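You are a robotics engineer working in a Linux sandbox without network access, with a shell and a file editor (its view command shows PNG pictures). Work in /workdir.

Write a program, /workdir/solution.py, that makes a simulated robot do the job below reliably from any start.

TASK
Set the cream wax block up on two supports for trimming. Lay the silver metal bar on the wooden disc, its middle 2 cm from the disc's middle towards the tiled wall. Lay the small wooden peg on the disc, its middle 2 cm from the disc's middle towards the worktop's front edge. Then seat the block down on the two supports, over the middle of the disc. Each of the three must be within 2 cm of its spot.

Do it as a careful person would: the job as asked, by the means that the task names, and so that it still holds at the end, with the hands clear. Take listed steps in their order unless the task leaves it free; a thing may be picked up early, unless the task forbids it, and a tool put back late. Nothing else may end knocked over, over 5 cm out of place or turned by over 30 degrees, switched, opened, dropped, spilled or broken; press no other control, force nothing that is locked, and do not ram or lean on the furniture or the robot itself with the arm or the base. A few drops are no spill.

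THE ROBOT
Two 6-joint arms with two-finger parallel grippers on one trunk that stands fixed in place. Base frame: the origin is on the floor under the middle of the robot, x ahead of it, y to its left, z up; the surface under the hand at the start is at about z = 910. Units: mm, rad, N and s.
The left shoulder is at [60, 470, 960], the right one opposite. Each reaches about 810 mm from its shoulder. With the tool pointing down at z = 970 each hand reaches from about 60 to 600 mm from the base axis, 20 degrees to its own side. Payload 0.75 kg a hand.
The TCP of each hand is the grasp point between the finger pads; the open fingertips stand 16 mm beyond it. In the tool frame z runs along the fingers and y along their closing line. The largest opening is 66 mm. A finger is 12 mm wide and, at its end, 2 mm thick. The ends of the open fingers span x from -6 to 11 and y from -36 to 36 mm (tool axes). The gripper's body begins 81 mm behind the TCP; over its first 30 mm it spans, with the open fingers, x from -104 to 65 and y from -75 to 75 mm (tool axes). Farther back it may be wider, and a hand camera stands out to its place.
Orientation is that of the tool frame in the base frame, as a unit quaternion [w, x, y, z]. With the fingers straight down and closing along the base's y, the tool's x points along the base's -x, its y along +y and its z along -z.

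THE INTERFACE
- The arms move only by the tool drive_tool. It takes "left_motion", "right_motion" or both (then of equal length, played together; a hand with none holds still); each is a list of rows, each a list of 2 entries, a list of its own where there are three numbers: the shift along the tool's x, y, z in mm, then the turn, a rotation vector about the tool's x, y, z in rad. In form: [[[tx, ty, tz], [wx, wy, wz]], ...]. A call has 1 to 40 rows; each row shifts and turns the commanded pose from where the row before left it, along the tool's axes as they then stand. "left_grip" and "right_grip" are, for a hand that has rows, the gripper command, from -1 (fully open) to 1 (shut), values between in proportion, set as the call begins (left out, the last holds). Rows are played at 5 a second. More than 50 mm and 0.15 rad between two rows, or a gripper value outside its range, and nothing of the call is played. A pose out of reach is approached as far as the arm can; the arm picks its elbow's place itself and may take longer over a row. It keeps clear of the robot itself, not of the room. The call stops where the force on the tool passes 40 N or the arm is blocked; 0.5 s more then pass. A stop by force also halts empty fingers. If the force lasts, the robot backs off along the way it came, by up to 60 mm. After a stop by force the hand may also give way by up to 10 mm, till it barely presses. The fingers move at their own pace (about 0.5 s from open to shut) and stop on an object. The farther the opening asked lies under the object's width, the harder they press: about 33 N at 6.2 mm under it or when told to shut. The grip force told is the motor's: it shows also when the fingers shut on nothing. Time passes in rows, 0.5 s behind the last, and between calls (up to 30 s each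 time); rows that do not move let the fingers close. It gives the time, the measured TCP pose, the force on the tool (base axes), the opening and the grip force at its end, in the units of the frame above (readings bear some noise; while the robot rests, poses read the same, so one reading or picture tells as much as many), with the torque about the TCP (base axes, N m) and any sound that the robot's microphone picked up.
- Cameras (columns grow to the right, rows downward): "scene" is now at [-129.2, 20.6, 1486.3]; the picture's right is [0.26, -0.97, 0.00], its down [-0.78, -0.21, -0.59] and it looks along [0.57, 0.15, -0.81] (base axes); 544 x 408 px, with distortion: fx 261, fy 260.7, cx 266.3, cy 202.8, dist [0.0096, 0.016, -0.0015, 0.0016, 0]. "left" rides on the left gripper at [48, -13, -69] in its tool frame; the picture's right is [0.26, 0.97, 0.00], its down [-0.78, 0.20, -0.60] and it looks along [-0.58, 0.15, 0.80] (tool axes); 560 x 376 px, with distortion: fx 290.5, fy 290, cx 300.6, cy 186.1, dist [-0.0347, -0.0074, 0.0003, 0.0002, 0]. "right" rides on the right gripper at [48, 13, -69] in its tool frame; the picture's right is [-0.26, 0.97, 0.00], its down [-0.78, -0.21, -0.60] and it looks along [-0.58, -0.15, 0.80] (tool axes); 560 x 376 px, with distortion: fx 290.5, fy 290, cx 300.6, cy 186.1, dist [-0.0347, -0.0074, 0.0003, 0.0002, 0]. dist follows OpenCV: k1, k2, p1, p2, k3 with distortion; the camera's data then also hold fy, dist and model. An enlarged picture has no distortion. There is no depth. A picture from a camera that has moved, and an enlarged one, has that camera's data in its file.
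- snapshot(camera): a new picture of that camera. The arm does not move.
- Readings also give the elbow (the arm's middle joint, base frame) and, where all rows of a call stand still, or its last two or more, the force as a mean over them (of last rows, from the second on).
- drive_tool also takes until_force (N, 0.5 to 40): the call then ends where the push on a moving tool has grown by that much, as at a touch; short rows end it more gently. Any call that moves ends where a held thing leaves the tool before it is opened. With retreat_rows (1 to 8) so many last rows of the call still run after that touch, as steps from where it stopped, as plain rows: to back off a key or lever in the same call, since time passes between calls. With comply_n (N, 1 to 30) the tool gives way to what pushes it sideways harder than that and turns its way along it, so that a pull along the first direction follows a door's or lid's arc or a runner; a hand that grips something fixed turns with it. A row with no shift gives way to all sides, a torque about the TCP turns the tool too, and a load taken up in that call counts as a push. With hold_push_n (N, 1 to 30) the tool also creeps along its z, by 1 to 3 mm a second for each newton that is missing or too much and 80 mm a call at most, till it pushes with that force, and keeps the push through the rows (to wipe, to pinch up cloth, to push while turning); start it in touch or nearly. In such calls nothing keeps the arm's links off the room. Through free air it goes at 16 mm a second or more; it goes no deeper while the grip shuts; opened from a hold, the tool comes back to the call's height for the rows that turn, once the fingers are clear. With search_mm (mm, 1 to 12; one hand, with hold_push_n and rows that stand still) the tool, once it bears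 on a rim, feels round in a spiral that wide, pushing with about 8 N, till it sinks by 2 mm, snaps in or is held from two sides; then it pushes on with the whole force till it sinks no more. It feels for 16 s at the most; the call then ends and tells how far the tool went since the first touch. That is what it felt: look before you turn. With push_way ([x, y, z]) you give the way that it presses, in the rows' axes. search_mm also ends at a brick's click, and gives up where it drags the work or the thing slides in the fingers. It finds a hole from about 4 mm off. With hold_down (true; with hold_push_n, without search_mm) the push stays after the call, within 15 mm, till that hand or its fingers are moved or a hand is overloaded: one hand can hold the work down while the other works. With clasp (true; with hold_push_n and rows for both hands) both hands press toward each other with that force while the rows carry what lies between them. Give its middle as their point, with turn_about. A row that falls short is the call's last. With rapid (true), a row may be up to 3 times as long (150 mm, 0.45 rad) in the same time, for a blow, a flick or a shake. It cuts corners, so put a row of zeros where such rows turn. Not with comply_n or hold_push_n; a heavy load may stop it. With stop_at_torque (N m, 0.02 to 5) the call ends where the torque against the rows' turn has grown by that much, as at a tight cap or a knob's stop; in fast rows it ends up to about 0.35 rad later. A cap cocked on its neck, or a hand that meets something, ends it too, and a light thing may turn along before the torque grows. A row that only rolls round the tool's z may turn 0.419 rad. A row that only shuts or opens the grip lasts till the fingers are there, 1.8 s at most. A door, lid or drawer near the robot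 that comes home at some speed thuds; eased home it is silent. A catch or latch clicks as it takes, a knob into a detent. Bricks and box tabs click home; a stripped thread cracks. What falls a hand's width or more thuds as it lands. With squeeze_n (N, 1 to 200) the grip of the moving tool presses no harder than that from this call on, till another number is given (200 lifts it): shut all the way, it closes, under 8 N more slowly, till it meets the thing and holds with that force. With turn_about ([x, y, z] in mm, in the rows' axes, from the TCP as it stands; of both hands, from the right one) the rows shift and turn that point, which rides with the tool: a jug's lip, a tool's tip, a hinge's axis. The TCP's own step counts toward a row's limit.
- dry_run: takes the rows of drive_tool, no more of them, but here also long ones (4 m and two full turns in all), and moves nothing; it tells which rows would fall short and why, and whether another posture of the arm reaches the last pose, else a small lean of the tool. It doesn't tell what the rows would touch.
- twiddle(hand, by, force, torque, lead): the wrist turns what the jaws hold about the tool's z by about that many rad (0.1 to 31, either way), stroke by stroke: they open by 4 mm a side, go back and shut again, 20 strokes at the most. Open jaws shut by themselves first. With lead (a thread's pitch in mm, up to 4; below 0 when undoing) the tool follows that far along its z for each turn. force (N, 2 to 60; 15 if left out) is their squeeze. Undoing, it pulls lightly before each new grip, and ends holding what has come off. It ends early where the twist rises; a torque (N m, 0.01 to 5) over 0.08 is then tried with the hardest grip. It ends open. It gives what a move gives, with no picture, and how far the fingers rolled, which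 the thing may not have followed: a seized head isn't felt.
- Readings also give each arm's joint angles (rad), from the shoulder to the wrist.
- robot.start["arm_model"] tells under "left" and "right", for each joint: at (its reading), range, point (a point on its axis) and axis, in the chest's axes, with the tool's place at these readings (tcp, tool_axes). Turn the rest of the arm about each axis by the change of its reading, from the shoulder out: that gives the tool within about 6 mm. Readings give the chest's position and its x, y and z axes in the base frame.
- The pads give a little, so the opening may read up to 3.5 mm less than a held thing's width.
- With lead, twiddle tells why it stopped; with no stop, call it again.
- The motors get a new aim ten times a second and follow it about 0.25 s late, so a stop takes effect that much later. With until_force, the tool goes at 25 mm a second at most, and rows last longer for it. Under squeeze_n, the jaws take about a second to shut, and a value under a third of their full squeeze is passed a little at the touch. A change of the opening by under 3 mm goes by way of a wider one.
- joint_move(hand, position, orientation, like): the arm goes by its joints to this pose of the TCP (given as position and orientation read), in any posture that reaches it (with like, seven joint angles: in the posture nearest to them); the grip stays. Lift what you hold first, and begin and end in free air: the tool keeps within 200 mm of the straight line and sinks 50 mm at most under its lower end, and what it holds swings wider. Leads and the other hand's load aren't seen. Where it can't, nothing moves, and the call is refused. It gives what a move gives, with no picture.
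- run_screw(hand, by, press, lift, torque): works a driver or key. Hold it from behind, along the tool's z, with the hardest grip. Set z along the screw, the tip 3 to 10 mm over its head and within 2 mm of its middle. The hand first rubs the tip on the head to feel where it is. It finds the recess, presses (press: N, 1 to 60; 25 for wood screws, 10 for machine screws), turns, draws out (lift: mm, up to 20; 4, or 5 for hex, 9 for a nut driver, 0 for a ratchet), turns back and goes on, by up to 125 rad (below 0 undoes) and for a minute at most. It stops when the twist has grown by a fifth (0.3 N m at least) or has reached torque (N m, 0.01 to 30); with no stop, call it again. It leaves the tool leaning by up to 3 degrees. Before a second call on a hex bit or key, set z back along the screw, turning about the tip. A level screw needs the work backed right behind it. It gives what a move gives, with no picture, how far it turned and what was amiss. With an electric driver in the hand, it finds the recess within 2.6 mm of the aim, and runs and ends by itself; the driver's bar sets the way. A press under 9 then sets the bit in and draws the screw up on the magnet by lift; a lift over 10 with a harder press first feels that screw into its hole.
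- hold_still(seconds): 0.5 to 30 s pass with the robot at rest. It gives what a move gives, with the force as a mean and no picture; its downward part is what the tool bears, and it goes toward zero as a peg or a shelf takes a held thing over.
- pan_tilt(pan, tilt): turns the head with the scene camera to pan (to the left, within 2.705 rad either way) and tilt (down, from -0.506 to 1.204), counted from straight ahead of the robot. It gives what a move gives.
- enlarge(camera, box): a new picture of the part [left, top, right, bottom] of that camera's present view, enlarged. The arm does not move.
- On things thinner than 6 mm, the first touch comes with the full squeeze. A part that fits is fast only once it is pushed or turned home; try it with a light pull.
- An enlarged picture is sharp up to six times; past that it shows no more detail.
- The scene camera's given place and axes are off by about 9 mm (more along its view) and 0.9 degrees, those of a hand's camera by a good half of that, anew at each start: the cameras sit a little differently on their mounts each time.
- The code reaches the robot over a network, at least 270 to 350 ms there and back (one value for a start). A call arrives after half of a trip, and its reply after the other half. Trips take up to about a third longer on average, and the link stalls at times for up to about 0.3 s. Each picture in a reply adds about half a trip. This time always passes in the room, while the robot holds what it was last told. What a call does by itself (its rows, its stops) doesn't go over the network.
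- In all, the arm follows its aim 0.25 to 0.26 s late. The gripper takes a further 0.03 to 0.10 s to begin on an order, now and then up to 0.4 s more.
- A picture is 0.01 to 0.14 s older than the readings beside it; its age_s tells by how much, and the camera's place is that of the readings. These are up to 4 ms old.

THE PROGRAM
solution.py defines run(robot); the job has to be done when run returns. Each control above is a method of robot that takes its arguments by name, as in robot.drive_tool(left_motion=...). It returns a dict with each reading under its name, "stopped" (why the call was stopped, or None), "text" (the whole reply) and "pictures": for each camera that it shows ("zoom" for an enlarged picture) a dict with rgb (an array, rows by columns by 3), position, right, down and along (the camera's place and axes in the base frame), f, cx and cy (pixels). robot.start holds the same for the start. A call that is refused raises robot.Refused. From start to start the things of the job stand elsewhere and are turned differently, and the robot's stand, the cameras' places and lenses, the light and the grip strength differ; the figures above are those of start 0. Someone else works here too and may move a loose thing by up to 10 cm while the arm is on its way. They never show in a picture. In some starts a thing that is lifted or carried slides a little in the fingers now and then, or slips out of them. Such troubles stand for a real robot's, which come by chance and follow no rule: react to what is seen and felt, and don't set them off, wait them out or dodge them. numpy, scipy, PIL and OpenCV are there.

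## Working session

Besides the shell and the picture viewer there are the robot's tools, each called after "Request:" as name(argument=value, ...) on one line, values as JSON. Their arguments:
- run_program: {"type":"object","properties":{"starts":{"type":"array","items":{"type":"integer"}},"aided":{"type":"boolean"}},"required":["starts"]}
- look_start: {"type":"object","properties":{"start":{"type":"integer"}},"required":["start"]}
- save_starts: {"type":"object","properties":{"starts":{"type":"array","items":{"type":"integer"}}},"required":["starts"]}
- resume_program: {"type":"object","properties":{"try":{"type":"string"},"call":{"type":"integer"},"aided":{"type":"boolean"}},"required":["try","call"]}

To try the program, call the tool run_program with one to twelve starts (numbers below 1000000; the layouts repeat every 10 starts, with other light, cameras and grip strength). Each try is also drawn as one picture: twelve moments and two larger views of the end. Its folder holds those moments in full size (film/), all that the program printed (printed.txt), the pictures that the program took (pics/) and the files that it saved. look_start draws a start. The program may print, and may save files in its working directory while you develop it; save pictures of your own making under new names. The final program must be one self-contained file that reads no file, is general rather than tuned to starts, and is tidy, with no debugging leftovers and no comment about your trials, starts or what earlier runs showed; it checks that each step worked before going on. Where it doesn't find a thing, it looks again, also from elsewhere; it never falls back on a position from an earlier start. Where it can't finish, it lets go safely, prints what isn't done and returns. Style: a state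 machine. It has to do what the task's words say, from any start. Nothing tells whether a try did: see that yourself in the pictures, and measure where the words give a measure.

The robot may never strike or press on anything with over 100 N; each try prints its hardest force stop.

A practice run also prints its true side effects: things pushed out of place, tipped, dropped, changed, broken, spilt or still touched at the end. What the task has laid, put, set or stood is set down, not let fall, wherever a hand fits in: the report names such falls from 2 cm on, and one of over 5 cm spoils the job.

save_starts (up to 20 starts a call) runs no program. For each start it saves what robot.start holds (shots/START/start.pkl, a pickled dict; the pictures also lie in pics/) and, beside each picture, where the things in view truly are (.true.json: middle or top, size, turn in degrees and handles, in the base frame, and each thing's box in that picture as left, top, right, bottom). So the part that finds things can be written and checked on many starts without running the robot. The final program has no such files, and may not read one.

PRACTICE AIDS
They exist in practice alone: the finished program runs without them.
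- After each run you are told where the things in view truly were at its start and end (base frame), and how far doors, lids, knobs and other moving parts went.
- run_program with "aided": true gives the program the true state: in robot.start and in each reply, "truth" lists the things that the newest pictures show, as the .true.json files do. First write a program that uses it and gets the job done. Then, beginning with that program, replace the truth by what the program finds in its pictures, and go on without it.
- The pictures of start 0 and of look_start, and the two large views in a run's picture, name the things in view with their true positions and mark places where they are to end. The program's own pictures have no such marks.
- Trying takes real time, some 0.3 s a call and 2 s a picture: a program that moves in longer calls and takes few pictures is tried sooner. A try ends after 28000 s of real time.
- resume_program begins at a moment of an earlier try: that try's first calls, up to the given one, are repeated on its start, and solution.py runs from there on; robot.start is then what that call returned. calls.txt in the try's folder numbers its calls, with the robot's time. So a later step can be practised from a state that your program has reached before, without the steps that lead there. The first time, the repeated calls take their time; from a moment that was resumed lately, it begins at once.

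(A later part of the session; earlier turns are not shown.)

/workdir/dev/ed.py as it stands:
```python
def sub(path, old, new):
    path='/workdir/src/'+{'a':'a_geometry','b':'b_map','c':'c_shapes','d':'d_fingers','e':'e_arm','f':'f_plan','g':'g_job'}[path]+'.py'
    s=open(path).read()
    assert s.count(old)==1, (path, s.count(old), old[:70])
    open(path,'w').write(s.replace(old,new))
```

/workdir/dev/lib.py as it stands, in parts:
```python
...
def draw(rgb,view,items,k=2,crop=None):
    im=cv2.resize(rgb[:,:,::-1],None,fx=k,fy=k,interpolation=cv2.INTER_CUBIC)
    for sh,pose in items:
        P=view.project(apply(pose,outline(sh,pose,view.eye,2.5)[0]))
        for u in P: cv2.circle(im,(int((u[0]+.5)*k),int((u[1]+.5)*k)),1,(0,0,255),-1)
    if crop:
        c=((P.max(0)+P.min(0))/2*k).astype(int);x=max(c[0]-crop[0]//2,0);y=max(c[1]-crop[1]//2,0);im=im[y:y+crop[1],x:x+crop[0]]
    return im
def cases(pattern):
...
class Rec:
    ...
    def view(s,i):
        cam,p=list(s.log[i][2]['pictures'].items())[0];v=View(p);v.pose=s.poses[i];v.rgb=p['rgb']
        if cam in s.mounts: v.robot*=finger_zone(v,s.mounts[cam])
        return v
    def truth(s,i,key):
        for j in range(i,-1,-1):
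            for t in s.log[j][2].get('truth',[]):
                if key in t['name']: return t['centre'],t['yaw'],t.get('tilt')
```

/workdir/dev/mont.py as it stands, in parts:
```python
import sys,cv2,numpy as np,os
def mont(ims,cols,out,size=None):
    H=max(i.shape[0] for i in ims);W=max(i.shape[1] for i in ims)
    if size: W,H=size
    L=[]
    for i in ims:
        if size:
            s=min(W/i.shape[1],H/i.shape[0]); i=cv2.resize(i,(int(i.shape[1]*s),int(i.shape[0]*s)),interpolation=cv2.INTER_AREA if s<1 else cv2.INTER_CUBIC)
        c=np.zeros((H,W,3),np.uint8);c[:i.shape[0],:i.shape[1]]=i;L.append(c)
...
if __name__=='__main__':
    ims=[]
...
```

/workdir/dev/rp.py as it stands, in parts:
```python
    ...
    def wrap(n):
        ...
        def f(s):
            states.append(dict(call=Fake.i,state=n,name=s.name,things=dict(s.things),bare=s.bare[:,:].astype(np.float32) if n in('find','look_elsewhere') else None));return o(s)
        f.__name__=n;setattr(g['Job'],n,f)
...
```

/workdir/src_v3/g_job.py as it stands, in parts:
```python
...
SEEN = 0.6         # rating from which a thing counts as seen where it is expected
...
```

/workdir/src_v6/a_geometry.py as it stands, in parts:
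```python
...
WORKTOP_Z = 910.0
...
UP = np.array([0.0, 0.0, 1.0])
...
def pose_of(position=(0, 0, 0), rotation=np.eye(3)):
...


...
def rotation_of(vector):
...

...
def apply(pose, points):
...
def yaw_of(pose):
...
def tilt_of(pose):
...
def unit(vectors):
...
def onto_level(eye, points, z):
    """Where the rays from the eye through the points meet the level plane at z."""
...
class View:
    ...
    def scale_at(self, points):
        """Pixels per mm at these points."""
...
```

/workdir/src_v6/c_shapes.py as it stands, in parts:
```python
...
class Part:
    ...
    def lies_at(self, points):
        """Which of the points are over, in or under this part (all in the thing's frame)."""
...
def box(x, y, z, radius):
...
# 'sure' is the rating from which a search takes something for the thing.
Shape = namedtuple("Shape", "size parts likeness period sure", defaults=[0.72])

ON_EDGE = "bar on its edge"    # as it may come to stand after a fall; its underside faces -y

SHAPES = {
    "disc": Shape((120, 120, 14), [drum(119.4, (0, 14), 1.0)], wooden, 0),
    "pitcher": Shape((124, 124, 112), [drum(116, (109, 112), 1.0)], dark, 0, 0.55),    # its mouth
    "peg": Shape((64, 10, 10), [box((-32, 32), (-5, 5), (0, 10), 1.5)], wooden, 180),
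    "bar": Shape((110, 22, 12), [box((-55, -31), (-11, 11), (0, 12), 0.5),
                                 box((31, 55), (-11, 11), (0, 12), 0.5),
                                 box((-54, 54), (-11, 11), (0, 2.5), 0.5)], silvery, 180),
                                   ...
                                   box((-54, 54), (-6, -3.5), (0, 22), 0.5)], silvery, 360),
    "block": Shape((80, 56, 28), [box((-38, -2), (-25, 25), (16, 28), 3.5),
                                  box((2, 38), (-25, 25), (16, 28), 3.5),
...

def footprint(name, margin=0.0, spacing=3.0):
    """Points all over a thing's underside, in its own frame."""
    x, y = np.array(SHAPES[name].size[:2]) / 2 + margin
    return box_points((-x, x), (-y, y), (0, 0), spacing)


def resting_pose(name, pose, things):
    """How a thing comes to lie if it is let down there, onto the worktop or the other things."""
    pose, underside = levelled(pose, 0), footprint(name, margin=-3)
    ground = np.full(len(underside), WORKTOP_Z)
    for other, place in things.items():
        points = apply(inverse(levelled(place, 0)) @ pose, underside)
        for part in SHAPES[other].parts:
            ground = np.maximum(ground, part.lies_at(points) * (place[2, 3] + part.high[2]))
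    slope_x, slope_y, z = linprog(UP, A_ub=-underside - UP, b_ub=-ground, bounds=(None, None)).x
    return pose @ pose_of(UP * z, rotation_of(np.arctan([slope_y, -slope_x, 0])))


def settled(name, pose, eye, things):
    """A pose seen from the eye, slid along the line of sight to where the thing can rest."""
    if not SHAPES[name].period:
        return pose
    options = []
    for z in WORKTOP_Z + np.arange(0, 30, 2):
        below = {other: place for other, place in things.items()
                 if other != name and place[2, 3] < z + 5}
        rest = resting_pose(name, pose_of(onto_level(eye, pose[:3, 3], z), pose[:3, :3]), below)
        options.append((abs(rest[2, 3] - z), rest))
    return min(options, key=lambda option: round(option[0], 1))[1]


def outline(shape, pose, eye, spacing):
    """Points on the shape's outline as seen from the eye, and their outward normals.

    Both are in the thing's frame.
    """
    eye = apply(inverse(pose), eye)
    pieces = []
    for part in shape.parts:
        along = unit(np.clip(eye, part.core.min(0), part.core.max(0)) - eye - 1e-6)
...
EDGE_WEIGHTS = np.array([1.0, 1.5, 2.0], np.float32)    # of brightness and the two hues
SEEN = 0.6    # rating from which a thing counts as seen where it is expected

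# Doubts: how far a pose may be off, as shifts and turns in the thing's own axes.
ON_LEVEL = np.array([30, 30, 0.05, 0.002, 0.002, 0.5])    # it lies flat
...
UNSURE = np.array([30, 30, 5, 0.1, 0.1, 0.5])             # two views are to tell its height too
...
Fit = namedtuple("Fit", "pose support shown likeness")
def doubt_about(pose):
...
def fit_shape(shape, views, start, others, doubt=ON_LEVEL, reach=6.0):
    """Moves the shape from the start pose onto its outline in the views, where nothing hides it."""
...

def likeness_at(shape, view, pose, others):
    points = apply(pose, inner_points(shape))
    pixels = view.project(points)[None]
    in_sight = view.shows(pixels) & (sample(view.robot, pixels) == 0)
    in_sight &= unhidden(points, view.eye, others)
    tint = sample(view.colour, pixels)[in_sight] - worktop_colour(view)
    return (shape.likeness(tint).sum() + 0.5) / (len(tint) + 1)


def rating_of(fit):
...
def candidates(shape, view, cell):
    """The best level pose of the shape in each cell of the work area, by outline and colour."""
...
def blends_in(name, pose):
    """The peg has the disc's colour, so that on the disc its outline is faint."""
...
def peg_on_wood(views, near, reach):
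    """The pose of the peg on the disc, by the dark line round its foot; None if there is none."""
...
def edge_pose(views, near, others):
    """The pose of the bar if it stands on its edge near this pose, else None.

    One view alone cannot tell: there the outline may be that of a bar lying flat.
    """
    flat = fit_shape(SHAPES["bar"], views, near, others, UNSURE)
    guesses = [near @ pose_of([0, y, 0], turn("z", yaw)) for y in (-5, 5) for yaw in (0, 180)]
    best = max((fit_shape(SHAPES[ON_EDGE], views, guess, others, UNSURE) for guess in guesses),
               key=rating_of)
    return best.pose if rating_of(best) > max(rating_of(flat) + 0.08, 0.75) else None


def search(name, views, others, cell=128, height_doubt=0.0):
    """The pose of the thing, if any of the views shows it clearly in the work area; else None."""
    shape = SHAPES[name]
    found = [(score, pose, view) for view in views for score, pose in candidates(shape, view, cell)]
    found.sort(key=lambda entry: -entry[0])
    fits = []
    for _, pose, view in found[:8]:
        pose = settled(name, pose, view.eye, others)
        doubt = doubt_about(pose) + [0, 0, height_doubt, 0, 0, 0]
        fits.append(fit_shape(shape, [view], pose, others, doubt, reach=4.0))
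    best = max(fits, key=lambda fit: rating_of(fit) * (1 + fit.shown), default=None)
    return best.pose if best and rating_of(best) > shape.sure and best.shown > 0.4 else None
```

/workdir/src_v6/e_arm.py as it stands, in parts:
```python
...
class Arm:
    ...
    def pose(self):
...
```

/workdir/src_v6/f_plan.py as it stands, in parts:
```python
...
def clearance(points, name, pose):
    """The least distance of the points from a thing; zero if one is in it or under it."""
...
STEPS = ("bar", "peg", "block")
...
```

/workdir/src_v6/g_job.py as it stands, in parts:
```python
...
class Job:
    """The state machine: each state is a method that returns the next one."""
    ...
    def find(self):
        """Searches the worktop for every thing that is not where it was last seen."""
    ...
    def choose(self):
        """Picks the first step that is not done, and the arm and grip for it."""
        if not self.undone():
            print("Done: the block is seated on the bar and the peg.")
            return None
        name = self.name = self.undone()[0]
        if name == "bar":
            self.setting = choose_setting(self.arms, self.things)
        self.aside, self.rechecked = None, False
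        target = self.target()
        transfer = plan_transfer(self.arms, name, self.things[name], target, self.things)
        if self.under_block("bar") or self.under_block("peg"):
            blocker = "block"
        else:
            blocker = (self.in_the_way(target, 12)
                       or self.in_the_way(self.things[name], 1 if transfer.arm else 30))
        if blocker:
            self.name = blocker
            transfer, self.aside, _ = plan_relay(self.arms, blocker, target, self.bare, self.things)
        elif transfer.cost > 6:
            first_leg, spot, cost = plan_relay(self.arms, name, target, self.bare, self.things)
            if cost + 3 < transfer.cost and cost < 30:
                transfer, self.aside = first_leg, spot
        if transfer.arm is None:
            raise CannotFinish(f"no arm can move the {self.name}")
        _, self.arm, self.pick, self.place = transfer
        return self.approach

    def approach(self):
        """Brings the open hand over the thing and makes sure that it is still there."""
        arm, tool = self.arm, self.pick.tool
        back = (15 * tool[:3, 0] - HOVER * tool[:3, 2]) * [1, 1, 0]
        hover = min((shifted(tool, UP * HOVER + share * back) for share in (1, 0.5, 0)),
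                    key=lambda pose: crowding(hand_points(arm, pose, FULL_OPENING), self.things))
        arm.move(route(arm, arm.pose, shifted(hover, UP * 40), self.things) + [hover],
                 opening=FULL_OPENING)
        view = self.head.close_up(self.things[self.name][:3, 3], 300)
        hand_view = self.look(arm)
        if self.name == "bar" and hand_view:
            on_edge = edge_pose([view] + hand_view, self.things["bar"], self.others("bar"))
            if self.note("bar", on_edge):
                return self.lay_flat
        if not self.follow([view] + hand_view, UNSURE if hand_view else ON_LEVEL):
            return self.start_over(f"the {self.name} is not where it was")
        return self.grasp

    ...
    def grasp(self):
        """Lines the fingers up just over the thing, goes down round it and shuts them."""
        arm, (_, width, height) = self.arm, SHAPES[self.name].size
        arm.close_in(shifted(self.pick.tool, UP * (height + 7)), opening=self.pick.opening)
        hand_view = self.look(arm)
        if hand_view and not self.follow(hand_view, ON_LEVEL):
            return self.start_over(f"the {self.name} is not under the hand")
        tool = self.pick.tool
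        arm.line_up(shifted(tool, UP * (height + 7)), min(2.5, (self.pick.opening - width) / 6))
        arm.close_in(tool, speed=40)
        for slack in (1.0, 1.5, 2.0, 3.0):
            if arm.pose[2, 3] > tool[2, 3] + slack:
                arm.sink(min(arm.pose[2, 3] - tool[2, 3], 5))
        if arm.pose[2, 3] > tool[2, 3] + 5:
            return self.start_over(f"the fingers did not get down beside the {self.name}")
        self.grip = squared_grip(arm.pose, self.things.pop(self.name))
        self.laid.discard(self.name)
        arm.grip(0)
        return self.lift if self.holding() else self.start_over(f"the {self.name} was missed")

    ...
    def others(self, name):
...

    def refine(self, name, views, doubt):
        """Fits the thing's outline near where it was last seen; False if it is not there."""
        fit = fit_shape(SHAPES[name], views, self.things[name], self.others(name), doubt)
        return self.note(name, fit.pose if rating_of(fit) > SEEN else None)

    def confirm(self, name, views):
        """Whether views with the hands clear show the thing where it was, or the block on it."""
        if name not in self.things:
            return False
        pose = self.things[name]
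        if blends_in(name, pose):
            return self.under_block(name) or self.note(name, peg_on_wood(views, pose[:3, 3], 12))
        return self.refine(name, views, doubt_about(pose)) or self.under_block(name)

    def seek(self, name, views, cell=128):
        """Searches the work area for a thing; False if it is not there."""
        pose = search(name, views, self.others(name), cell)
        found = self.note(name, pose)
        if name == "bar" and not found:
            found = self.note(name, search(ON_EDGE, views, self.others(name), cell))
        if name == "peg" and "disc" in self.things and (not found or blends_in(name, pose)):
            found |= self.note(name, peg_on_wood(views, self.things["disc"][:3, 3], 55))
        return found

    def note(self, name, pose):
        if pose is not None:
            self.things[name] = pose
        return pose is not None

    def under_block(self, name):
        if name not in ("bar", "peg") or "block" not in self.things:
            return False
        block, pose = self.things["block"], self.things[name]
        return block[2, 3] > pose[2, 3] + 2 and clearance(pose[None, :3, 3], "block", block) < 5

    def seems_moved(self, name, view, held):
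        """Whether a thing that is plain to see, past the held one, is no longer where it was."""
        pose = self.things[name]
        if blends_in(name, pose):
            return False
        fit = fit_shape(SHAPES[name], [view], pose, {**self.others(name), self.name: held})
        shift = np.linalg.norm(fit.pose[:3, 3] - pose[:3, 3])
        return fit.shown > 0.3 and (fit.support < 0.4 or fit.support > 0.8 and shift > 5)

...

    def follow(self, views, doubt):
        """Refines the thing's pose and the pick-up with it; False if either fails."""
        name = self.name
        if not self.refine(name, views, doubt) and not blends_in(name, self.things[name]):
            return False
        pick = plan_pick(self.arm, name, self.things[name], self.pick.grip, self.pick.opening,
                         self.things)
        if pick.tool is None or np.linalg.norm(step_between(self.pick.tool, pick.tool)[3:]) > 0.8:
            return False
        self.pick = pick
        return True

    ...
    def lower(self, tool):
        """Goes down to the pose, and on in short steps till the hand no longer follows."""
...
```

```bash
cd /workdir && PYTHONPATH=dev python3 - <<'E'
from ed import sub
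sub('c','''ON_EDGE = "bar on its edge"    # as it may come to stand after a fall; its underside faces -y
''','''# How the bar may come to rest after a fall.  On its edge, its underside faces -y.
OVERTURNED, ON_EDGE = "overturned bar", "bar on its edge"
''')
s=open('src/c_shapes.py').read()
a=s.index('    "bar": Shape(');b=s.index('    "block": Shape(')
s=s[:a]+'''    "bar": bar_shape(22, 12, rails=((-11, 11), (0, 2.5)), period=180),
    OVERTURNED: bar_shape(22, 12, rails=((-11, 11), (9.5, 12)), period=180),
    ON_EDGE: bar_shape(12, 22, rails=((-6, -3.5), (0, 22)), period=360),
'''+s[b:]
open('src/c_shapes.py','w').write(s)
sub('c','''defaults=[0.72])

''','''defaults=[0.72])


def bar_shape(width, height, rails, period):
    """Two solid ends, joined by thin rails that fill these spans of y and z."""
    ends = [box(x, (-width / 2, width / 2), (0, height), 0.5) for x in ((-55, -31), (31, 55))]
    return Shape((110, width, height), ends + [box((-54, 54), *rails, 0.5)], silvery, period)


''')
sub('c','''SEEN = 0.6    # rating from which a thing counts as seen where it is expected
''','''SEEN = 0.6     # rating from which a thing counts as seen where it is expected
PLAIN = 0.8    # rating from which no other way for it to lie is tried
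''')
sub('c','''def likeness_at(shape''','''def fit_thing(name, *args, **options):
    """Fits a thing's shape; the bar's either way up."""
    fit = fit_shape(SHAPES[name], *args, **options)
    if name == "bar" and rating_of(fit) < PLAIN:
        fit = max(fit, fit_shape(SHAPES[OVERTURNED], *args, **options), key=rating_of)
    return fit


def lookalikes(name, pose, eye):
    """Poses that look like this one from the eye, but have one end or both higher or lower."""
    ends = apply(pose, np.outer([-0.5, 0.5], [SHAPES[name].size[0], 0, 0]))
    options = [[onto_level(eye, end, z) for z in end[2] + np.array([0, -7, 7, -14, 14])
                if z > WORKTOP_Z - 4] for end in ends]
    for tail, head in itertools.product(*options):
        swing = rotation_of(np.cross(pose[:3, 0], unit(head - tail)))
        yield pose_of((tail + head) / 2, swing @ pose[:3, :3])


def fit_in_space(name, views, near, others):
    """Fits a thing to two views, which also tell its height and its tilt."""
    best = fit_thing(name, views, near, others, UNSURE)
    for guess in itertools.islice(lookalikes(name, near, views[0].eye), 1, None):
        if rating_of(best) > PLAIN:
            break
        fit = fit_thing(name, views, guess, others, UNSURE)
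        if rating_of(fit) > max(rating_of(best) + 0.05, SHAPES[name].sure):
            best = fit
    return best


def likeness_at(shape''')
sub('c','''    flat = fit_shape(SHAPES["bar"], views, near, others, UNSURE)
''','''    flat = fit_thing("bar", views, near, others, UNSURE)
''')
sub('c','''    found = [(score, pose, view) for view in views for score, pose in candidates(shape, view, cell)]
''','''    found = [(score, pose, view) for view in views for score, pose in candidates(shape, view, cell)
             if view.scale_at(pose[:3, 3]) > 0.7]
''')
sub('c','''        fits.append(fit_shape(shape, [view], pose, others, doubt, reach=4.0))''','''        fits.append(fit_thing(name, [view], pose, others, doubt, reach=4.0))''')
E
cat > dev/t32.py <<'E'
from lib import *
def show(f): return '%s yaw %.0f tilt %.0f r %.2f'%(f.pose[:3,3],yaw_of(f.pose),tilt_of(f.pose),rating_of(f))
for a in sys.argv[1:]:
    run,k=a.split(':');r=Rec(run);st=[s for s in r.states if s['state']=='find'][int(k)]
    c=st['call'] if int(k) else 4
    views=[r.view(c+j) for j in range(1,7)];others={n:p for n,p in r.states[r.states.index(st)+1]['things'].items() if n!='bar'} if 0 else {n:p for n,p in [s for s in r.states if s['state']in('choose','look_elsewhere') and s['call']>=st['call']+(6 if int(k) else 0)][0]['things'].items() if n!='bar'}
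    tree=cKDTree(st['bare'][:,:2]);tr=r.truth(c+6,'bar');print(run,c,tr)
    for name in('bar',ON_EDGE):
        found=sorted([(s,p,v) for v in views for s,p in candidates(SHAPES[name],v,128) if v.scale_at(p[:3,3])>.7],key=lambda e:-e[0])
        near=[np.linalg.norm(p[:2,3]-tr[0][:2])<70 for s,p,v in found]
        fit=lambda p,v:fit_thing(name,[v],p,others,doubt_about(p),reach=4.0)
        t=[fit(settled(name,p,v.eye,others),v) for (s,p,v),n in zip(found[:8],near) if n]
        u=[fit(p,v) for (s,p,v),n in zip(found[:8],near) if n]
        f=max([fit(settled(name,p,v.eye,others),v) for s,p,v in [e for e,n in zip(found,near) if not n][:8]],key=rating_of)
        print('  ',name[:6],'settled',t and show(max(t,key=rating_of)),'| level',u and '%.2f'%rating_of(max(u,key=rating_of)),'| false',show(f),'bare %.0f'%tree.query(f.pose[:2,3])[0])
E
cd dev; export OMP_NUM_THREADS=1 OPENBLAS_NUM_THREADS=1; (python3 t32.py 021_start77:1 021_start71:1 019_start70:2 021_start74:2 > /tmp/a.txt 2>&1 & python3 t32.py 019_start78:3 013_start45:1 013_start49:1 021_start76:1 > /tmp/b.txt 2>&1; wait); cat /tmp/a.txt /tmp/b.txt
```

```text
021_start77 31 ([464.0, -168.0, 917.0], 158.0, 180)
   bar settled [ 454.18 -160.33  920.09] yaw 157 tilt 7 r 0.58 | level 0.81 | false [333.72 359.26 910.  ] yaw 2 tilt 0 r 0.68 bare 42
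   bar on settled [ 451.68 -172.44  919.43] yaw -20 tilt 10 r 0.55 | level 0.65 | false [312.72 400.02 910.  ] yaw 91 tilt 0 r 0.70 bare 86
021_start71 32 ([622.0, 176.0, 925.0], 98.0, 171)
   bar settled [619.1  173.01 924.  ] yaw 86 tilt 0 r 0.84 | level 0.82 | false [342.7 558.1 910. ] yaw -5 tilt 0 r 0.53 bare 214
   bar on settled [610.98 171.85 924.  ] yaw 87 tilt 0 r 0.75 | level 0.82 | false [340.96 553.66 910.  ] yaw -2 tilt 0 r 0.61 bare 210
019_start70 55 ([442.0, 163.0, 916.0], 115.0, 180)
   bar settled [434.06 167.28 910.  ] yaw 115 tilt 0 r 0.94 | level 0.94 | false [ 493.77 -172.13  910.  ] yaw -1 tilt 0 r 0.52 bare 14
   bar on settled [429.48 165.05 910.  ] yaw 115 tilt 0 r 0.77 | level 0.77 | false [ 531.41 -217.52  910.  ] yaw -90 tilt 0 r 0.45 bare 60
021_start74 70 ([554.0, 85.0, 928.0], 79.0, 13)
   bar settled [549.12  93.82 921.74] yaw 77 tilt 11 r 0.97 | level 0.77 | false [ 576.54 -170.56  910.  ] yaw 0 tilt 0 r 0.71 bare 25
   bar on settled [542.83  92.85 921.07] yaw -106 tilt 6 r 0.87 | level 0.73 | false [590.88 498.15 910.  ] yaw -5 tilt 0 r 0.59 bare 181
019_start78 76 ([312.0, 33.0, 916.0], 95.0, 180)
   bar settled [312.39  37.17 910.  ] yaw 95 tilt 0 r 0.89 | level 0.89 | false [ 583.12 -273.85  910.  ] yaw 1 tilt 0 r 0.52 bare 76
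   bar on settled [307.78  36.11 910.  ] yaw 95 tilt 0 r 0.69 | level 0.69 | false [262.7  473.86 910.  ] yaw -90 tilt 0 r 0.65 bare 174
013_start45 32 ([503.0, -44.0, 921.0], 42.0, 90)
   bar settled [490.8  -38.79 910.  ] yaw 43 tilt 0 r 0.71 | level 0.71 | false [ 568.89 -278.42  910.  ] yaw 1 tilt 0 r 0.56 bare 54
   bar on settled [483.96 -43.08 910.  ] yaw -138 tilt 0 r 0.94 | level 0.94 | false [585.35 399.15 910.  ] yaw -10 tilt 0 r 0.53 bare 128
013_start49 33 ([505.0, 27.0, 930.0], 81.0, 0)
   bar settled [484.95  20.07 924.  ] yaw 80 tilt 0 r 0.94 | level 0.94 | false [ 559.73 -338.57  910.  ] yaw -0 tilt 0 r 0.56 bare 59
   bar on settled [479.08  20.17 924.  ] yaw -100 tilt 0 r 0.78 | level 0.85 | false [ 519.49 -382.28  910.  ] yaw -88 tilt 0 r 0.60 bare 57
021_start76 31 ([512.0, 61.0, 916.0], 111.0, 0)
   bar settled [503.98  54.99 910.  ] yaw 111 tilt 0 r 0.99 | level 0.99 | false [602.57 514.58 910.  ] yaw 178 tilt 0 r 0.59 bare 175
   bar on settled [498.32  54.56 910.  ] yaw -69 tilt 0 r 0.78 | level 0.78 | false [590.57 512.73 910.  ] yaw -5 tilt 0 r 0.66 bare 176
```

```bash
cd /workdir && PYTHONPATH=dev python3 - <<'E'
from ed import sub
sub('c','''    slope_x, slope_y, z = linprog(UP, A_ub=-underside - UP, b_ub=-ground, bounds=(None, None)).x
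''','''    hollow = np.min([np.where(part.lies_at(underside), part.low[2], SHAPES[name].size[2])
                     for part in SHAPES[name].parts], axis=0)
    slope_x, slope_y, z = linprog(UP, -underside - UP, hollow - ground, bounds=(None, None)).x
''')
sub('c','''def footprint(name''','''def forms_of(name):
    """The shapes in which a thing can be taken as it lies: the bar serves either way up."""
    return (name, OVERTURNED) if name == "bar" else (name,)


def footprint(name''')
sub('c','''    """Fits a thing's shape; the bar's either way up."""
    fit = fit_shape(SHAPES[name], *args, **options)
    if name == "bar" and rating_of(fit) < PLAIN:
        fit = max(fit, fit_shape(SHAPES[OVERTURNED], *args, **options), key=rating_of)
    return fit
''','''    return max((fit_shape(SHAPES[form], views, start, others, doubt) for form in forms_of(name)),
               key=rating_of)
''')
sub('c','def fit_thing(name, *args, **options):','def fit_thing(name, views, start, others, doubt=ON_LEVEL):')
sub('c','''    for _, pose, view in found[:8]:
        pose = settled(name, pose, view.eye, others)
''','''    for (_, level, view), form in itertools.product(found[:8], forms_of(name)):
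        pose = settled(form, level, view.eye, others)
''')
sub('c','''fits.append(fit_thing(name, [view], pose''','''fits.append(fit_shape(SHAPES[form], [view], pose''')
sub('c','''PLAIN = 0.8    # rating from which no other way for it to lie is tried''','''PLAIN = 0.8    # rating from which no other height or tilt is tried''')
sub('c','''def bar_shape(width, height, rails, period):''','''def bar_shape(width, height, rails, **traits):''')
sub('c','''silvery, period)''','''silvery, **traits)''')
sub('c','''period=360)''','''period=360, sure=0.82)''')

# job
sub('g','''        if not self.follow([view] + hand_view, UNSURE if hand_view else ON_LEVEL):
''','''        if not self.follow([view] + hand_view):
''')
sub('g','''not self.follow(hand_view, ON_LEVEL):''','''not self.follow(hand_view):''')
sub('g','''    def follow(self, views, doubt):
        """Refines the thing's pose and the pick-up with it; False if either fails."""
        name = self.name
        if not self.refine(name, views, doubt) and not blends_in(name, self.things[name]):
            return False
''','''    def follow(self, views):
        """Refines the thing's pose and the pick-up with it; False if either fails."""
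        name, pose = self.name, self.things.pop(self.name)
        fit = (fit_in_space if len(views) > 1 else fit_thing)(name, views, pose, self.things)
        if rating_of(fit) <= SEEN and not blends_in(name, pose):
            return False
        self.things[name] = fit.pose if rating_of(fit) > SEEN else pose
''')
sub('g','''    def refine(self, name, views, doubt):
        """Fits the thing's outline near where it was last seen; False if it is not there."""
        fit = fit_shape(SHAPES[name], views, self.things[name], self.others(name), doubt)
        return self.note(name, fit.pose if rating_of(fit) > SEEN else None)

''','')
sub('g','''        return self.refine(name, views, doubt_about(pose)) or self.under_block(name)
''','''        fit = fit_thing(name, views, pose, self.others(name), doubt_about(pose))
        return self.note(name, fit.pose) if rating_of(fit) > SEEN else self.under_block(name)
''')
s=open('src/g_job.py').read()
a=s.index('        pose = search(name, views, self.others(name), cell)');b=s.index('    def note(self')
s=s[:a]+'''        others = self.others(name)
        if name == "bar":    # the steel fittings beside the worktop can look like it
            poses = (search(form, views, others, cell) for form in (name, ON_EDGE))
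            return self.note(name, next(filter(self.on_worktop, poses), None))
        pose = search(name, views, others, cell)
        found = self.note(name, pose)
        if name == "peg" and "disc" in others:
            if not found or clearance(pose[None, :3, 3], "disc", others["disc"]) < 15:
                found |= self.note(name, peg_on_wood(views, others["disc"][:3, 3], 55))
        return found

    def on_worktop(self, pose):
        """Whether there is a pose, within the stretch that the hands have seen to be worktop."""
        return pose is not None and np.all((pose[:3, 3] > self.bare.min(0) - 40)
                                           & (pose[:3, 3] < self.bare.max(0) + 40))

'''+s[b:]
open('src/g_job.py','w').write(s)
sub('g','''        block, pose = self.things["block"], self.things[name]
        return block[2, 3] > pose[2, 3] + 2 and clearance(pose[None, :3, 3], "block", block) < 5
''','''        block, points = self.things["block"], apply(self.things[name], footprint(name))
        return block[2, 3] > WORKTOP_Z + 4 and clearance(points, "block", block) < 15
''')
sub('g','''    def under_block(self, name):
''','''    def under_block(self, name):
        """Whether the block, lying on something, covers or overshadows this support."""
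''')
sub('g','''fit = fit_shape(SHAPES[name], [view], pose, {**''','''fit = fit_thing(name, [view], pose, {**''')
E
cat > dev/t33.py <<'E'
from lib import *
def show(f): return '%s yaw %.0f tilt %.0f r %.2f'%(f.pose[:3,3].round(1),yaw_of(f.pose),tilt_of(f.pose),rating_of(f))
def sp(p): return None if p is None else '%s yaw %.0f tilt %.0f'%(p[:3,3].round(),yaw_of(p),tilt_of(p))
for run in sys.argv[1:]:
    r=Rec(run)
    for k,st in enumerate(r.states):
        c=st['call']
        if st['state']=='find' and k and c+6 in r.poses:
            j=Job.__new__(Job);j.things=dict(st['things']);j.bare=st['bare'];j.overview=[r.view(c+i) for i in range(1,7)]
            if r.states[k-1]['state'] in('approach','grasp'): j.things.pop(st['name'],None)
            old=dict(j.things);t=time.time();j.find()
            print(run,c,'find %.0fs'%(time.time()-t),[(n,sp(j.things.get(n)),r.truth(c+6,n)) for n in STEPS if n not in old or n not in j.things or np.linalg.norm(old[n]-j.things[n])>3])
        if st['state']=='approach' and c+3 in r.poses and c+2 in r.poses:
            n=st['name'];vs=[r.view(c+2),r.view(c+3)];o={a:p for a,p in st['things'].items() if a!=n}
            a=fit_shape(SHAPES[n],vs,st['things'][n],o,UNSURE);t=time.time();b=fit_in_space(n,vs,st['things'][n],o)
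            if rating_of(a)<.8 or np.abs(a.pose-b.pose).max()>0: print(run,c,'approach %.0fs'%(time.time()-t),n,show(a),'->',show(b),r.truth(c+3,n))
E
cd dev; export OMP_NUM_THREADS=1 OPENBLAS_NUM_THREADS=1; (python3 t33.py 021_start77 021_start71 019_start70  > /tmp/a.txt 2>&1 & python3 t33.py 021_start76 013_start45 021_start72 > /tmp/b.txt 2>&1; wait); cat /tmp/a.txt /tmp/b.txt | sed 's/\.0,/,/g; s/\.0\]/]/g; s/  */ /g'
```

```text
021_start77 31 find 5s [('bar', '[ 456. -165. 915.] yaw 158 tilt 28', ([464, -168, 917], 158, 180))]
021_start77 49 find 5s [('bar', '[ 456. -165. 915.] yaw 158 tilt 28', ([464, -168, 917], 158, 180))]
021_start77 67 find 5s [('bar', '[ 456. -165. 915.] yaw 158 tilt 28', ([464, -168, 917], 158, 180))]
021_start71 32 find 5s [('bar', '[628. 176. 919.] yaw 91 tilt 10', ([622, 176, 925], 98, 171))]
021_start71 38 approach 1s bar [609. 170.4 923.4] yaw 87 tilt 10 r 0.52 -> [615.4 173.8 919.8] yaw 95 tilt 23 r 0.77 ([622, 176, 925], 98, 171)
021_start71 42 find 5s [('bar', '[618. 172. 924.] yaw 87 tilt 0', ([622, 176, 925], 98, 171))]
021_start71 48 approach 1s bar [608. 172.8 922.1] yaw 92 tilt 4 r 0.50 -> [608. 172.8 922.1] yaw 92 tilt 4 r 0.50 ([622, 176, 925], 98, 171)
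019_start70 33 find 5s [('bar', '[443. 87. 910.] yaw 71 tilt 0', ([450, 82, 916], 71, 0))]
019_start70 55 find 5s [('bar', '[434. 167. 910.] yaw 115 tilt 0', ([442, 163, 916], 115, 180))]
019_start70 61 approach 0s bar [435.1 167.4 909.4] yaw 115 tilt 1 r 0.76 -> [435. 167.3 909.5] yaw 115 tilt 1 r 0.91 ([442, 163, 916], 115, 180)
019_start70 76 find 5s [('bar', '[422. 109. 910.] yaw 32 tilt 0', ([430, 104, 916], -148, 0))]
021_start76 31 find 5s [('bar', '[504. 55. 910.] yaw 111 tilt 0', ([512, 61, 916], 111, 0))]
021_start76 71 find 3s [('peg', '[540. 118. 924.] yaw 78 tilt 0', ([550, 125, 929], 99, 90))]
021_start76 112 find 5s [('block', '[491. 152. 918.] yaw 154 tilt 13', ([498, 160, 932], 154, 12))]
021_start76 138 approach 0s peg [599.7 116.3 933.4] yaw 100 tilt 1 r 0.51 -> [599.7 116.3 933.4] yaw 100 tilt 1 r 0.51 ([560, 121, 929], 15, 90)
021_start76 142 find 3s [('peg', '[550. 116. 924.] yaw 99 tilt 0', ([560, 121, 929], 15, 90))]
021_start76 148 approach 0s peg [600.8 118.8 932.5] yaw 79 tilt 17 r 0.68 -> [592.2 119.8 938.7] yaw 99 tilt 2 r 0.76 ([560, 121, 929], 15, 90)
021_start76 155 find 3s [('peg', '[550. 116. 924.] yaw 99 tilt 0', ([560, 121, 929], 15, 90))]
021_start76 161 approach 0s peg [598.1 119.1 934.5] yaw 86 tilt 13 r 0.72 -> [598.1 119.1 934.5] yaw 86 tilt 13 r 0.72 ([560, 121, 929], 15, 90)
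013_start45 32 find 12s [('bar', '[484. -43. 910.] yaw -138 tilt 0', ([503, -44, 921], 42, 90))]
021_start72 31 find 5s [('bar', '[598. 173. 924.] yaw 100 tilt 0', ([608, 167, 930], 100, 0))]
021_start72 61 approach 0s peg [368.8 47.7 908.9] yaw 98 tilt 0 r 0.00 -> [368.8 47.7 908.9] yaw 98 tilt 0 r 0.00 ([426, 22, 915], 171, 0)
021_start72 65 find 3s [('peg', '[415. 29. 910.] yaw 81 tilt 0', ([426, 22, 915], 171, 0))]
021_start72 84 find 3s [('peg', '[480. 136. 910.] yaw 131 tilt 0', ([491, 130, 915], -139, 0))]
021_start72 124 find 5s [('block', '[503. 211. 918.] yaw 127 tilt 9', ([511, 206, 932], 127, 10))]
021_start72 151 approach 0s peg [621.5 184.6 925.8] yaw 100 tilt 1 r 0.62 -> [609. 178.5 935.5] yaw 99 tilt 5 r 0.73 ([579, 172, 929], -169, 0)
021_start72 162 find 3s [('peg', '[568. 177. 924.] yaw 102 tilt 0', ([579, 172, 929], -169, 0))]
```

```bash
cd /workdir && PYTHONPATH=dev python3 - <<'E'
from ed import sub
sub('c','''key=lambda option: round(option[0], 1))[1]''','''key=lambda option: max(option[0], 0.8))[1]''')
E
cat > dev/t34.py <<'E'
from lib import *
def show(f): return '%s yaw %.0f pitch %.0f roll %.0f r %.2f'%(f.pose[:3,3].round(1),yaw_of(f.pose),57*f.pose[2,0],57*f.pose[2,1],rating_of(f))
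ims=[]
for run,c,ap in(('021_start77',31,None),('021_start71',32,38),('021_start71',42,48)):
    r=Rec(run);st=[s for s in r.states if s['call']==c][0];o={a:p for a,p in st['things'].items() if a!='bar'}
    views=[r.view(c+i) for i in range(1,7)]
    found=sorted([(s,p,v) for v in views for s,p in candidates(SHAPES['bar'],v,128)],key=lambda e:-e[0])[:8]
    fs=[]
    for (s,p,v),form in itertools.product(found,forms_of('bar')):
        q=settled(form,p,v.eye,o);f=fit_shape(SHAPES[form],[v],q,o,doubt_about(q),4.0)
        if rating_of(f)>.6: print(run,c,form,'%.2f'%s,p[:2,3],round(yaw_of(p)),'->',q[:3,3].round(),round(tilt_of(q)),'->',show(f));fs.append((f,form,v))
    f,form,v=max(fs,key=lambda x:rating_of(x[0])*(1+x[0].shown));ims.append(cv2.resize(draw(v.rgb,v,[(SHAPES[form],f.pose)],3,(480,360)),(440,330)))
    if ap:
        vs=[r.view(ap+2),r.view(ap+3)];a=fit_thing('bar',vs,f.pose,o,UNSURE);b=fit_in_space('bar',vs,f.pose,o);print('  approach',show(a),'|',show(b))
        for v in vs: ims.append(cv2.resize(draw(v.rgb,v,[(SHAPES[OVERTURNED],b.pose)],2,(480,360)),(440,330)))
ims=ims[1:]+ims[:1]
while len(ims)%3:ims.append(ims[0]*0)
cv2.imwrite('/workdir/pics/m.png',np.vstack([np.hstack(ims[i:i+3]) for i in range(0,len(ims),3)]))
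E
cd dev; python3 t34.py
```

```text
021_start77 31 bar 0.67 [333. 360.] 0 -> [333. 360. 910.] 0 -> [333.7 359.3 910. ] yaw 2 pitch 0 roll 0 r 0.68
021_start77 31 overturned bar 0.67 [333. 360.] 0 -> [333. 360. 910.] 0 -> [333.3 361.  910. ] yaw 1 pitch 0 roll 0 r 0.63
021_start77 31 overturned bar 0.63 [ 457. -176.] 155 -> [ 457. -176.  910.] 0 -> [ 457.1 -177.5  910.5] yaw 155 pitch -0 roll -0 r 0.62
021_start77 31 overturned bar 0.62 [ 463. -166.] 160 -> [ 459. -165.  910.] 0 -> [ 462.6 -163.6  910.5] yaw 158 pitch -0 roll -0 r 0.79
021_start77 31 overturned bar 0.59 [ 463. -164.] 160 -> [ 459. -163.  917.] 39 -> [ 455.9 -164.1  915.1] yaw 158 pitch -0 roll -29 r 0.68
021_start77 31 overturned bar 0.57 [ 463. -164.] 160 -> [ 459. -163.  917.] 39 -> [ 455.8 -164.8  914.6] yaw 158 pitch -1 roll -27 r 0.79
021_start77 31 overturned bar 0.55 [ 463. -164.] 160 -> [ 459. -163.  917.] 39 -> [ 457.9 -165.2  914.9] yaw 158 pitch 3 roll -28 r 0.67
021_start71 32 bar 0.61 [637. 176.] 85 -> [620. 172. 924.] 0 -> [622.  173.6 924. ] yaw 84 pitch 0 roll -0 r 0.72
021_start71 32 overturned bar 0.61 [637. 176.] 85 -> [627. 174. 919.] 10 -> [624.8 175.2 919. ] yaw 90 pitch 10 roll 8 r 0.71
021_start71 32 bar 0.57 [639. 178.] 85 -> [622. 174. 924.] 0 -> [622.  173.5 924. ] yaw 83 pitch 0 roll -0 r 0.74
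021_start71 32 overturned bar 0.57 [639. 178.] 85 -> [629. 176. 919.] 10 -> [627.6 175.5 918.7] yaw 91 pitch 9 roll 1 r 0.80
021_start71 32 bar 0.56 [633. 176.] 85 -> [616. 172. 924.] 0 -> [618.  171.9 924. ] yaw 87 pitch 0 roll 0 r 0.71
021_start71 32 bar 0.53 [639. 178.] 85 -> [622. 174. 924.] 0 -> [621.1 173.4 924. ] yaw 84 pitch 0 roll -0 r 0.63
021_start71 32 overturned bar 0.53 [639. 178.] 85 -> [629. 176. 919.] 10 -> [624.4 175.1 918.6] yaw 90 pitch 9 roll 9 r 0.64
  approach [626.1 175.6 918.4] yaw 98 pitch 9 roll -2 r 0.89 | [626.1 175.6 918.4] yaw 98 pitch 9 roll -2 r 0.89
021_start71 42 bar 0.61 [637. 178.] 85 -> [620. 174. 924.] 0 -> [618.2 172.5 924. ] yaw 87 pitch 0 roll 0 r 0.69
021_start71 42 overturned bar 0.61 [637. 178.] 85 -> [627. 176. 919.] 10 -> [625.2 175.  918.6] yaw 89 pitch 9 roll 8 r 0.70
021_start71 42 bar 0.58 [639. 178.] 85 -> [622. 174. 924.] 0 -> [622.  173.8 924. ] yaw 83 pitch -0 roll 0 r 0.74
021_start71 42 overturned bar 0.58 [639. 178.] 85 -> [629. 176. 919.] 10 -> [625.3 175.5 918.7] yaw 90 pitch 10 roll 7 r 0.72
021_start71 42 bar 0.56 [633. 176.] 85 -> [616. 172. 924.] 0 -> [618.  171.9 924. ] yaw 87 pitch 0 roll 0 r 0.70
021_start71 42 overturned bar 0.56 [633. 176.] 85 -> [623. 174. 919.] 10 -> [622.5 174.8 918.9] yaw 89 pitch 12 roll 2 r 0.62
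021_start71 42 overturned bar 0.53 [639. 178.] 85 -> [629. 176. 919.] 10 -> [624.4 175.1 918.6] yaw 90 pitch 9 roll 9 r 0.63
  approach [614.4 171.2 927.6] yaw 88 pitch 1 roll -0 r 0.57 | [626.  175.6 918.4] yaw 98 pitch 9 roll -1 r 0.88
```

View /workdir/pics/m.png

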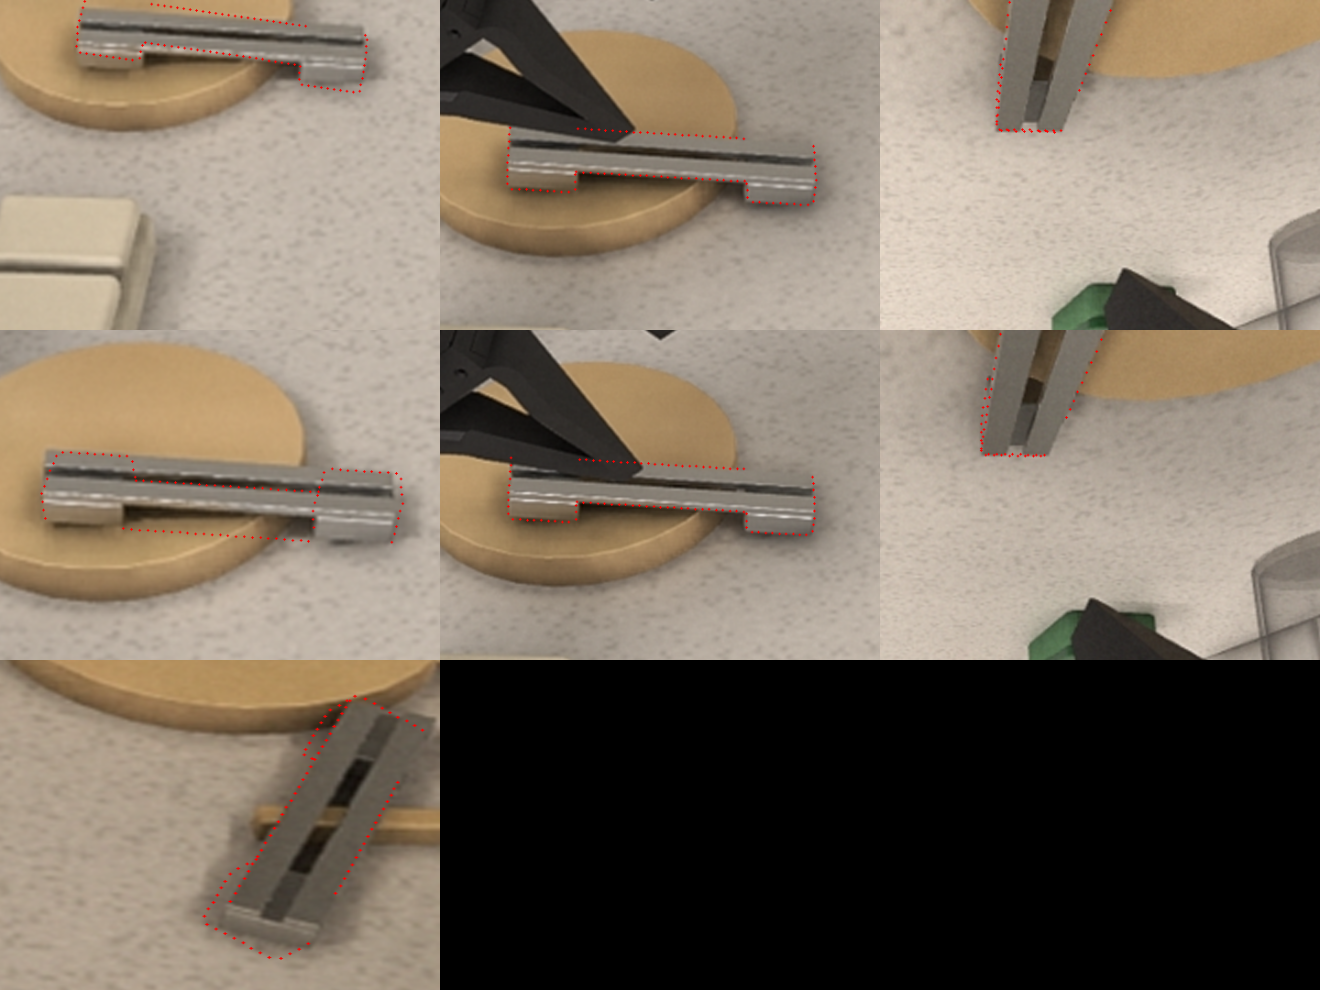

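```bash
cd /workdir && PYTHONPATH=dev python3 - <<'E'
from ed import sub
s=open('src/c_shapes.py').read()
a=s.index('def settled(');b=s.index('def outline(')
s=s[:a]+'''def ends_of(name, pose):
    return apply(pose, np.outer([-0.5, 0.5], [SHAPES[name].size[0], 0, 0]))


def slid(name, pose, eye, heights):
    """The pose that looks like this one from the eye, but has its two ends at these heights."""
    tail, head = (onto_level(eye, end, z) for end, z in zip(ends_of(name, pose), heights))
    swing = rotation_of(np.cross(pose[:3, 0], unit(head - tail)))
    return pose_of((tail + head) / 2, swing @ pose[:3, :3])


def settled(name, pose, eye, things):
    """A pose seen from the eye, slid along the line of sight to where the thing can rest."""
    if not SHAPES[name].period:
        return pose
    options = []
    for z in WORKTOP_Z + np.arange(0, 30, 2):
        below = {other: place for other, place in things.items() if place[2, 3] < z + 5}
        rest = resting_pose(name, slid(name, pose, eye, (z, z)), below)
        if tilt_of(rest) > 1:
            heights = ends_of(name, rest)[:, 2] - rest[2, 3] + z
            rest = resting_pose(name, slid(name, pose, eye, heights), below)
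        options.append((abs(rest[2, 3] - z), rest))
        if options[-1][0] < 0.8:
            break
    return min(options, key=lambda option: option[0])[1]


'''+s[b:]
a=s.index('def lookalikes(');b=s.index('def likeness_at(')
s=s[:a]+'''def fit_in_space(name, views, near, others):
    """Fits a thing to two views, which also tell its height and its tilt."""
    best = fit_thing(name, views, near, others, UNSURE)
    for rises in itertools.product((0, -7, 7, -14, 14), repeat=2):
        heights = ends_of(name, near)[:, 2] + rises
        if rating_of(best) < PLAIN and heights.min() > WORKTOP_Z - 4:
            fit = fit_thing(name, views, slid(name, near, views[0].eye, heights), others, UNSURE)
            if rating_of(fit) > max(rating_of(best) + 0.1, PLAIN):
                best = fit
    return best


'''+s[b:]
open('src/c_shapes.py','w').write(s)
sub('c','''    best = max(fits, key=lambda fit: rating_of(fit) * (1 + fit.shown), default=None)
''','''    best = max(fits, default=None,
               key=lambda fit: rating_of(fit) * (1 + fit.shown) - tilt_of(fit.pose) / 150)
''')
sub('c','''PLAIN = 0.8    # rating from which no other height or tilt is tried''','''PLAIN = 0.8    # rating from which its height and tilt count as seen too''')
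sub('c','box((-54, 54), *rails','box((-33, 33), *rails')
E
cat > dev/t35.py <<'E'
"""Regression: the logged fits of the bar against the current source."""
from lib import *
R={}
for run,i,n,who,views,start,a,f in cases(sys.argv[1]):
    if n=='bar' and who in('refine','seems_moved'):
        vs=views();f=Fit(*f)
        if any(v.size[0]==560 for v in vs):
            m=Rec(run).mounts if 0 else None
        old=fit_shape(OLD,vs,start,*a) if 'OLD' in dir() else None
        if old is None:
            OLD=SHAPES['bar']._replace(parts=SHAPES['bar'].parts[:2]+[box((-54,54),(-11,11),(0,2.5),.5)]);old=fit_shape(OLD,vs,start,*a)
        g=fit_in_space('bar',vs,start,a[0]) if len(vs)==2 else fit_thing('bar',vs,start,*a)
        key=(who,len(vs),int(vs[-1].size[0]));d=np.abs(ends_of('bar',g.pose)-ends_of('bar',old.pose)).max()
        R.setdefault(key,[]).append((rating_of(old),rating_of(g),d))
        if d>1.5 or rating_of(g)<.7: print(run,i,key,'%.2f %.2f %.1f'%R[key][-1])
np.set_printoptions(precision=2)
for k,v in R.items(): print(k,len(v),'mean',np.mean(v,0),'p5',np.percentile(v,5,axis=0))
E
cd dev; export OMP_NUM_THREADS=1 OPENBLAS_NUM_THREADS=1; (python3 t34.py | awk '{k=$1$2} $NF>0.78' > /tmp/a.txt & python3 t35.py '0*' > /tmp/b.txt 2>&1; wait); cat /tmp/a.txt /tmp/b.txt
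```

```text
021_start77 31 overturned bar 0.63 [ 459. -170.] 160 -> [ 459. -170.  910.] 0 -> [ 459.2 -171.6  910.5] yaw 158 pitch -0 roll -0 r 0.87
021_start71 32 overturned bar 0.61 [637. 176.] 85 -> [627. 173. 919.] 10 -> [625.4 175.7 919.3] yaw 99 pitch 10 roll -1 r 0.90
021_start71 32 overturned bar 0.58 [639. 178.] 85 -> [629. 175. 919.] 10 -> [625.7 175.7 919. ] yaw 99 pitch 10 roll -1 r 0.91
021_start71 32 overturned bar 0.57 [633. 176.] 85 -> [623. 173. 919.] 10 -> [624.9 175.5 919.2] yaw 99 pitch 10 roll -2 r 0.93
021_start71 32 overturned bar 0.54 [639. 178.] 85 -> [629. 175. 919.] 10 -> [625.1 175.6 919. ] yaw 99 pitch 10 roll -1 r 0.93
021_start71 32 overturned bar 0.46 [635. 182.] 80 -> [625. 179. 919.] 10 -> [626.2 175.1 918.1] yaw 93 pitch 5 roll -0 r 0.98
021_start71 42 overturned bar 0.61 [637. 178.] 85 -> [627. 175. 919.] 10 -> [625.7 175.7 918.9] yaw 99 pitch 10 roll -1 r 0.90
021_start71 42 overturned bar 0.58 [639. 178.] 85 -> [629. 175. 919.] 10 -> [625.7 175.7 919. ] yaw 99 pitch 10 roll -1 r 0.90
021_start71 42 overturned bar 0.56 [633. 176.] 85 -> [623. 173. 919.] 10 -> [624.9 175.5 919.1] yaw 99 pitch 10 roll -2 r 0.93
021_start71 42 overturned bar 0.46 [635. 182.] 80 -> [625. 179. 919.] 10 -> [626.2 175.2 918.1] yaw 93 pitch 6 roll -0 r 0.98
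  approach [625.8 175.6 918.7] yaw 98 pitch 9 roll -2 r 0.79 | [625.8 175.6 918.7] yaw 98 pitch 9 roll -2 r 0.79
011_start40 50 ('seems_moved', 1, 544) 0.93 0.91 1.9
011_start40 53 ('seems_moved', 1, 544) 0.98 0.95 3.3
011_start40 56 ('seems_moved', 1, 544) 0.96 0.94 1.8
011_start40 66 ('refine', 1, 544) 0.99 0.94 1.7
011_start40 80 ('seems_moved', 1, 544) 0.78 0.97 1.6
011_start41 138 ('refine', 2, 560) 0.08 0.09 2.0
011_start41 202 ('refine', 1, 544) 0.55 0.55 0.1
011_start42 50 ('seems_moved', 1, 544) 0.87 0.98 3.8
011_start43 78 ('refine', 1, 544) 0.94 0.92 1.7
011_start44 43 ('refine', 1, 560) 0.17 0.16 0.2
011_start44 101 ('seems_moved', 1, 544) 0.50 0.69 2.2
011_start45 70 ('seems_moved', 1, 544) 0.71 0.86 3.1
011_start45 77 ('refine', 1, 544) 1.00 0.95 1.5
011_start46 72 ('seems_moved', 1, 544) 0.53 0.72 1.8
011_start46 79 ('refine', 1, 544) 1.00 0.97 1.9
011_start47 60 ('seems_moved', 1, 544) 0.97 0.94 2.5
011_start47 79 ('seems_moved', 1, 544) 0.89 0.83 4.9
011_start47 88 ('refine', 1, 544) 0.95 0.92 1.8
011_start47 129 ('seems_moved', 1, 544) 0.93 0.95 2.0
011_start47 137 ('refine', 1, 544) 1.00 0.94 1.9
011_start48 49 ('seems_moved', 1, 544) 0.95 0.97 2.3
011_start48 88 ('seems_moved', 1, 544) 0.94 0.97 2.4
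011_start49 76 ('seems_moved', 1, 544) 0.83 0.90 1.7
011_start49 83 ('refine', 1, 544) 0.98 0.94 1.7
012_start41 63 ('seems_moved', 1, 544) 0.85 0.97 3.9
012_start41 83 ('seems_moved', 1, 544) 0.85 0.89 2.0
013_start48 116 ('seems_moved', 1, 544) 0.93 0.92 1.9
013_start48 164 ('seems_moved', 1, 544) 0.85 1.00 4.5
021_start76 90 ('seems_moved', 1, 544) 0.95 0.93 2.3
('refine', 2, 560) 33 mean [0.9  0.9  0.26] p5 [0.86 0.85 0.03]
('refine', 1, 560) 32 mean [0.9  0.9  0.11] p5 [0.78 0.78 0.01]
('refine', 1, 544) 51 mean [0.97 0.96 0.63] p5 [0.93 0.92 0.05]
('seems_moved', 1, 544) 30 mean [0.86 0.92 1.98] p5 [0.54 0.75 0.37]
```

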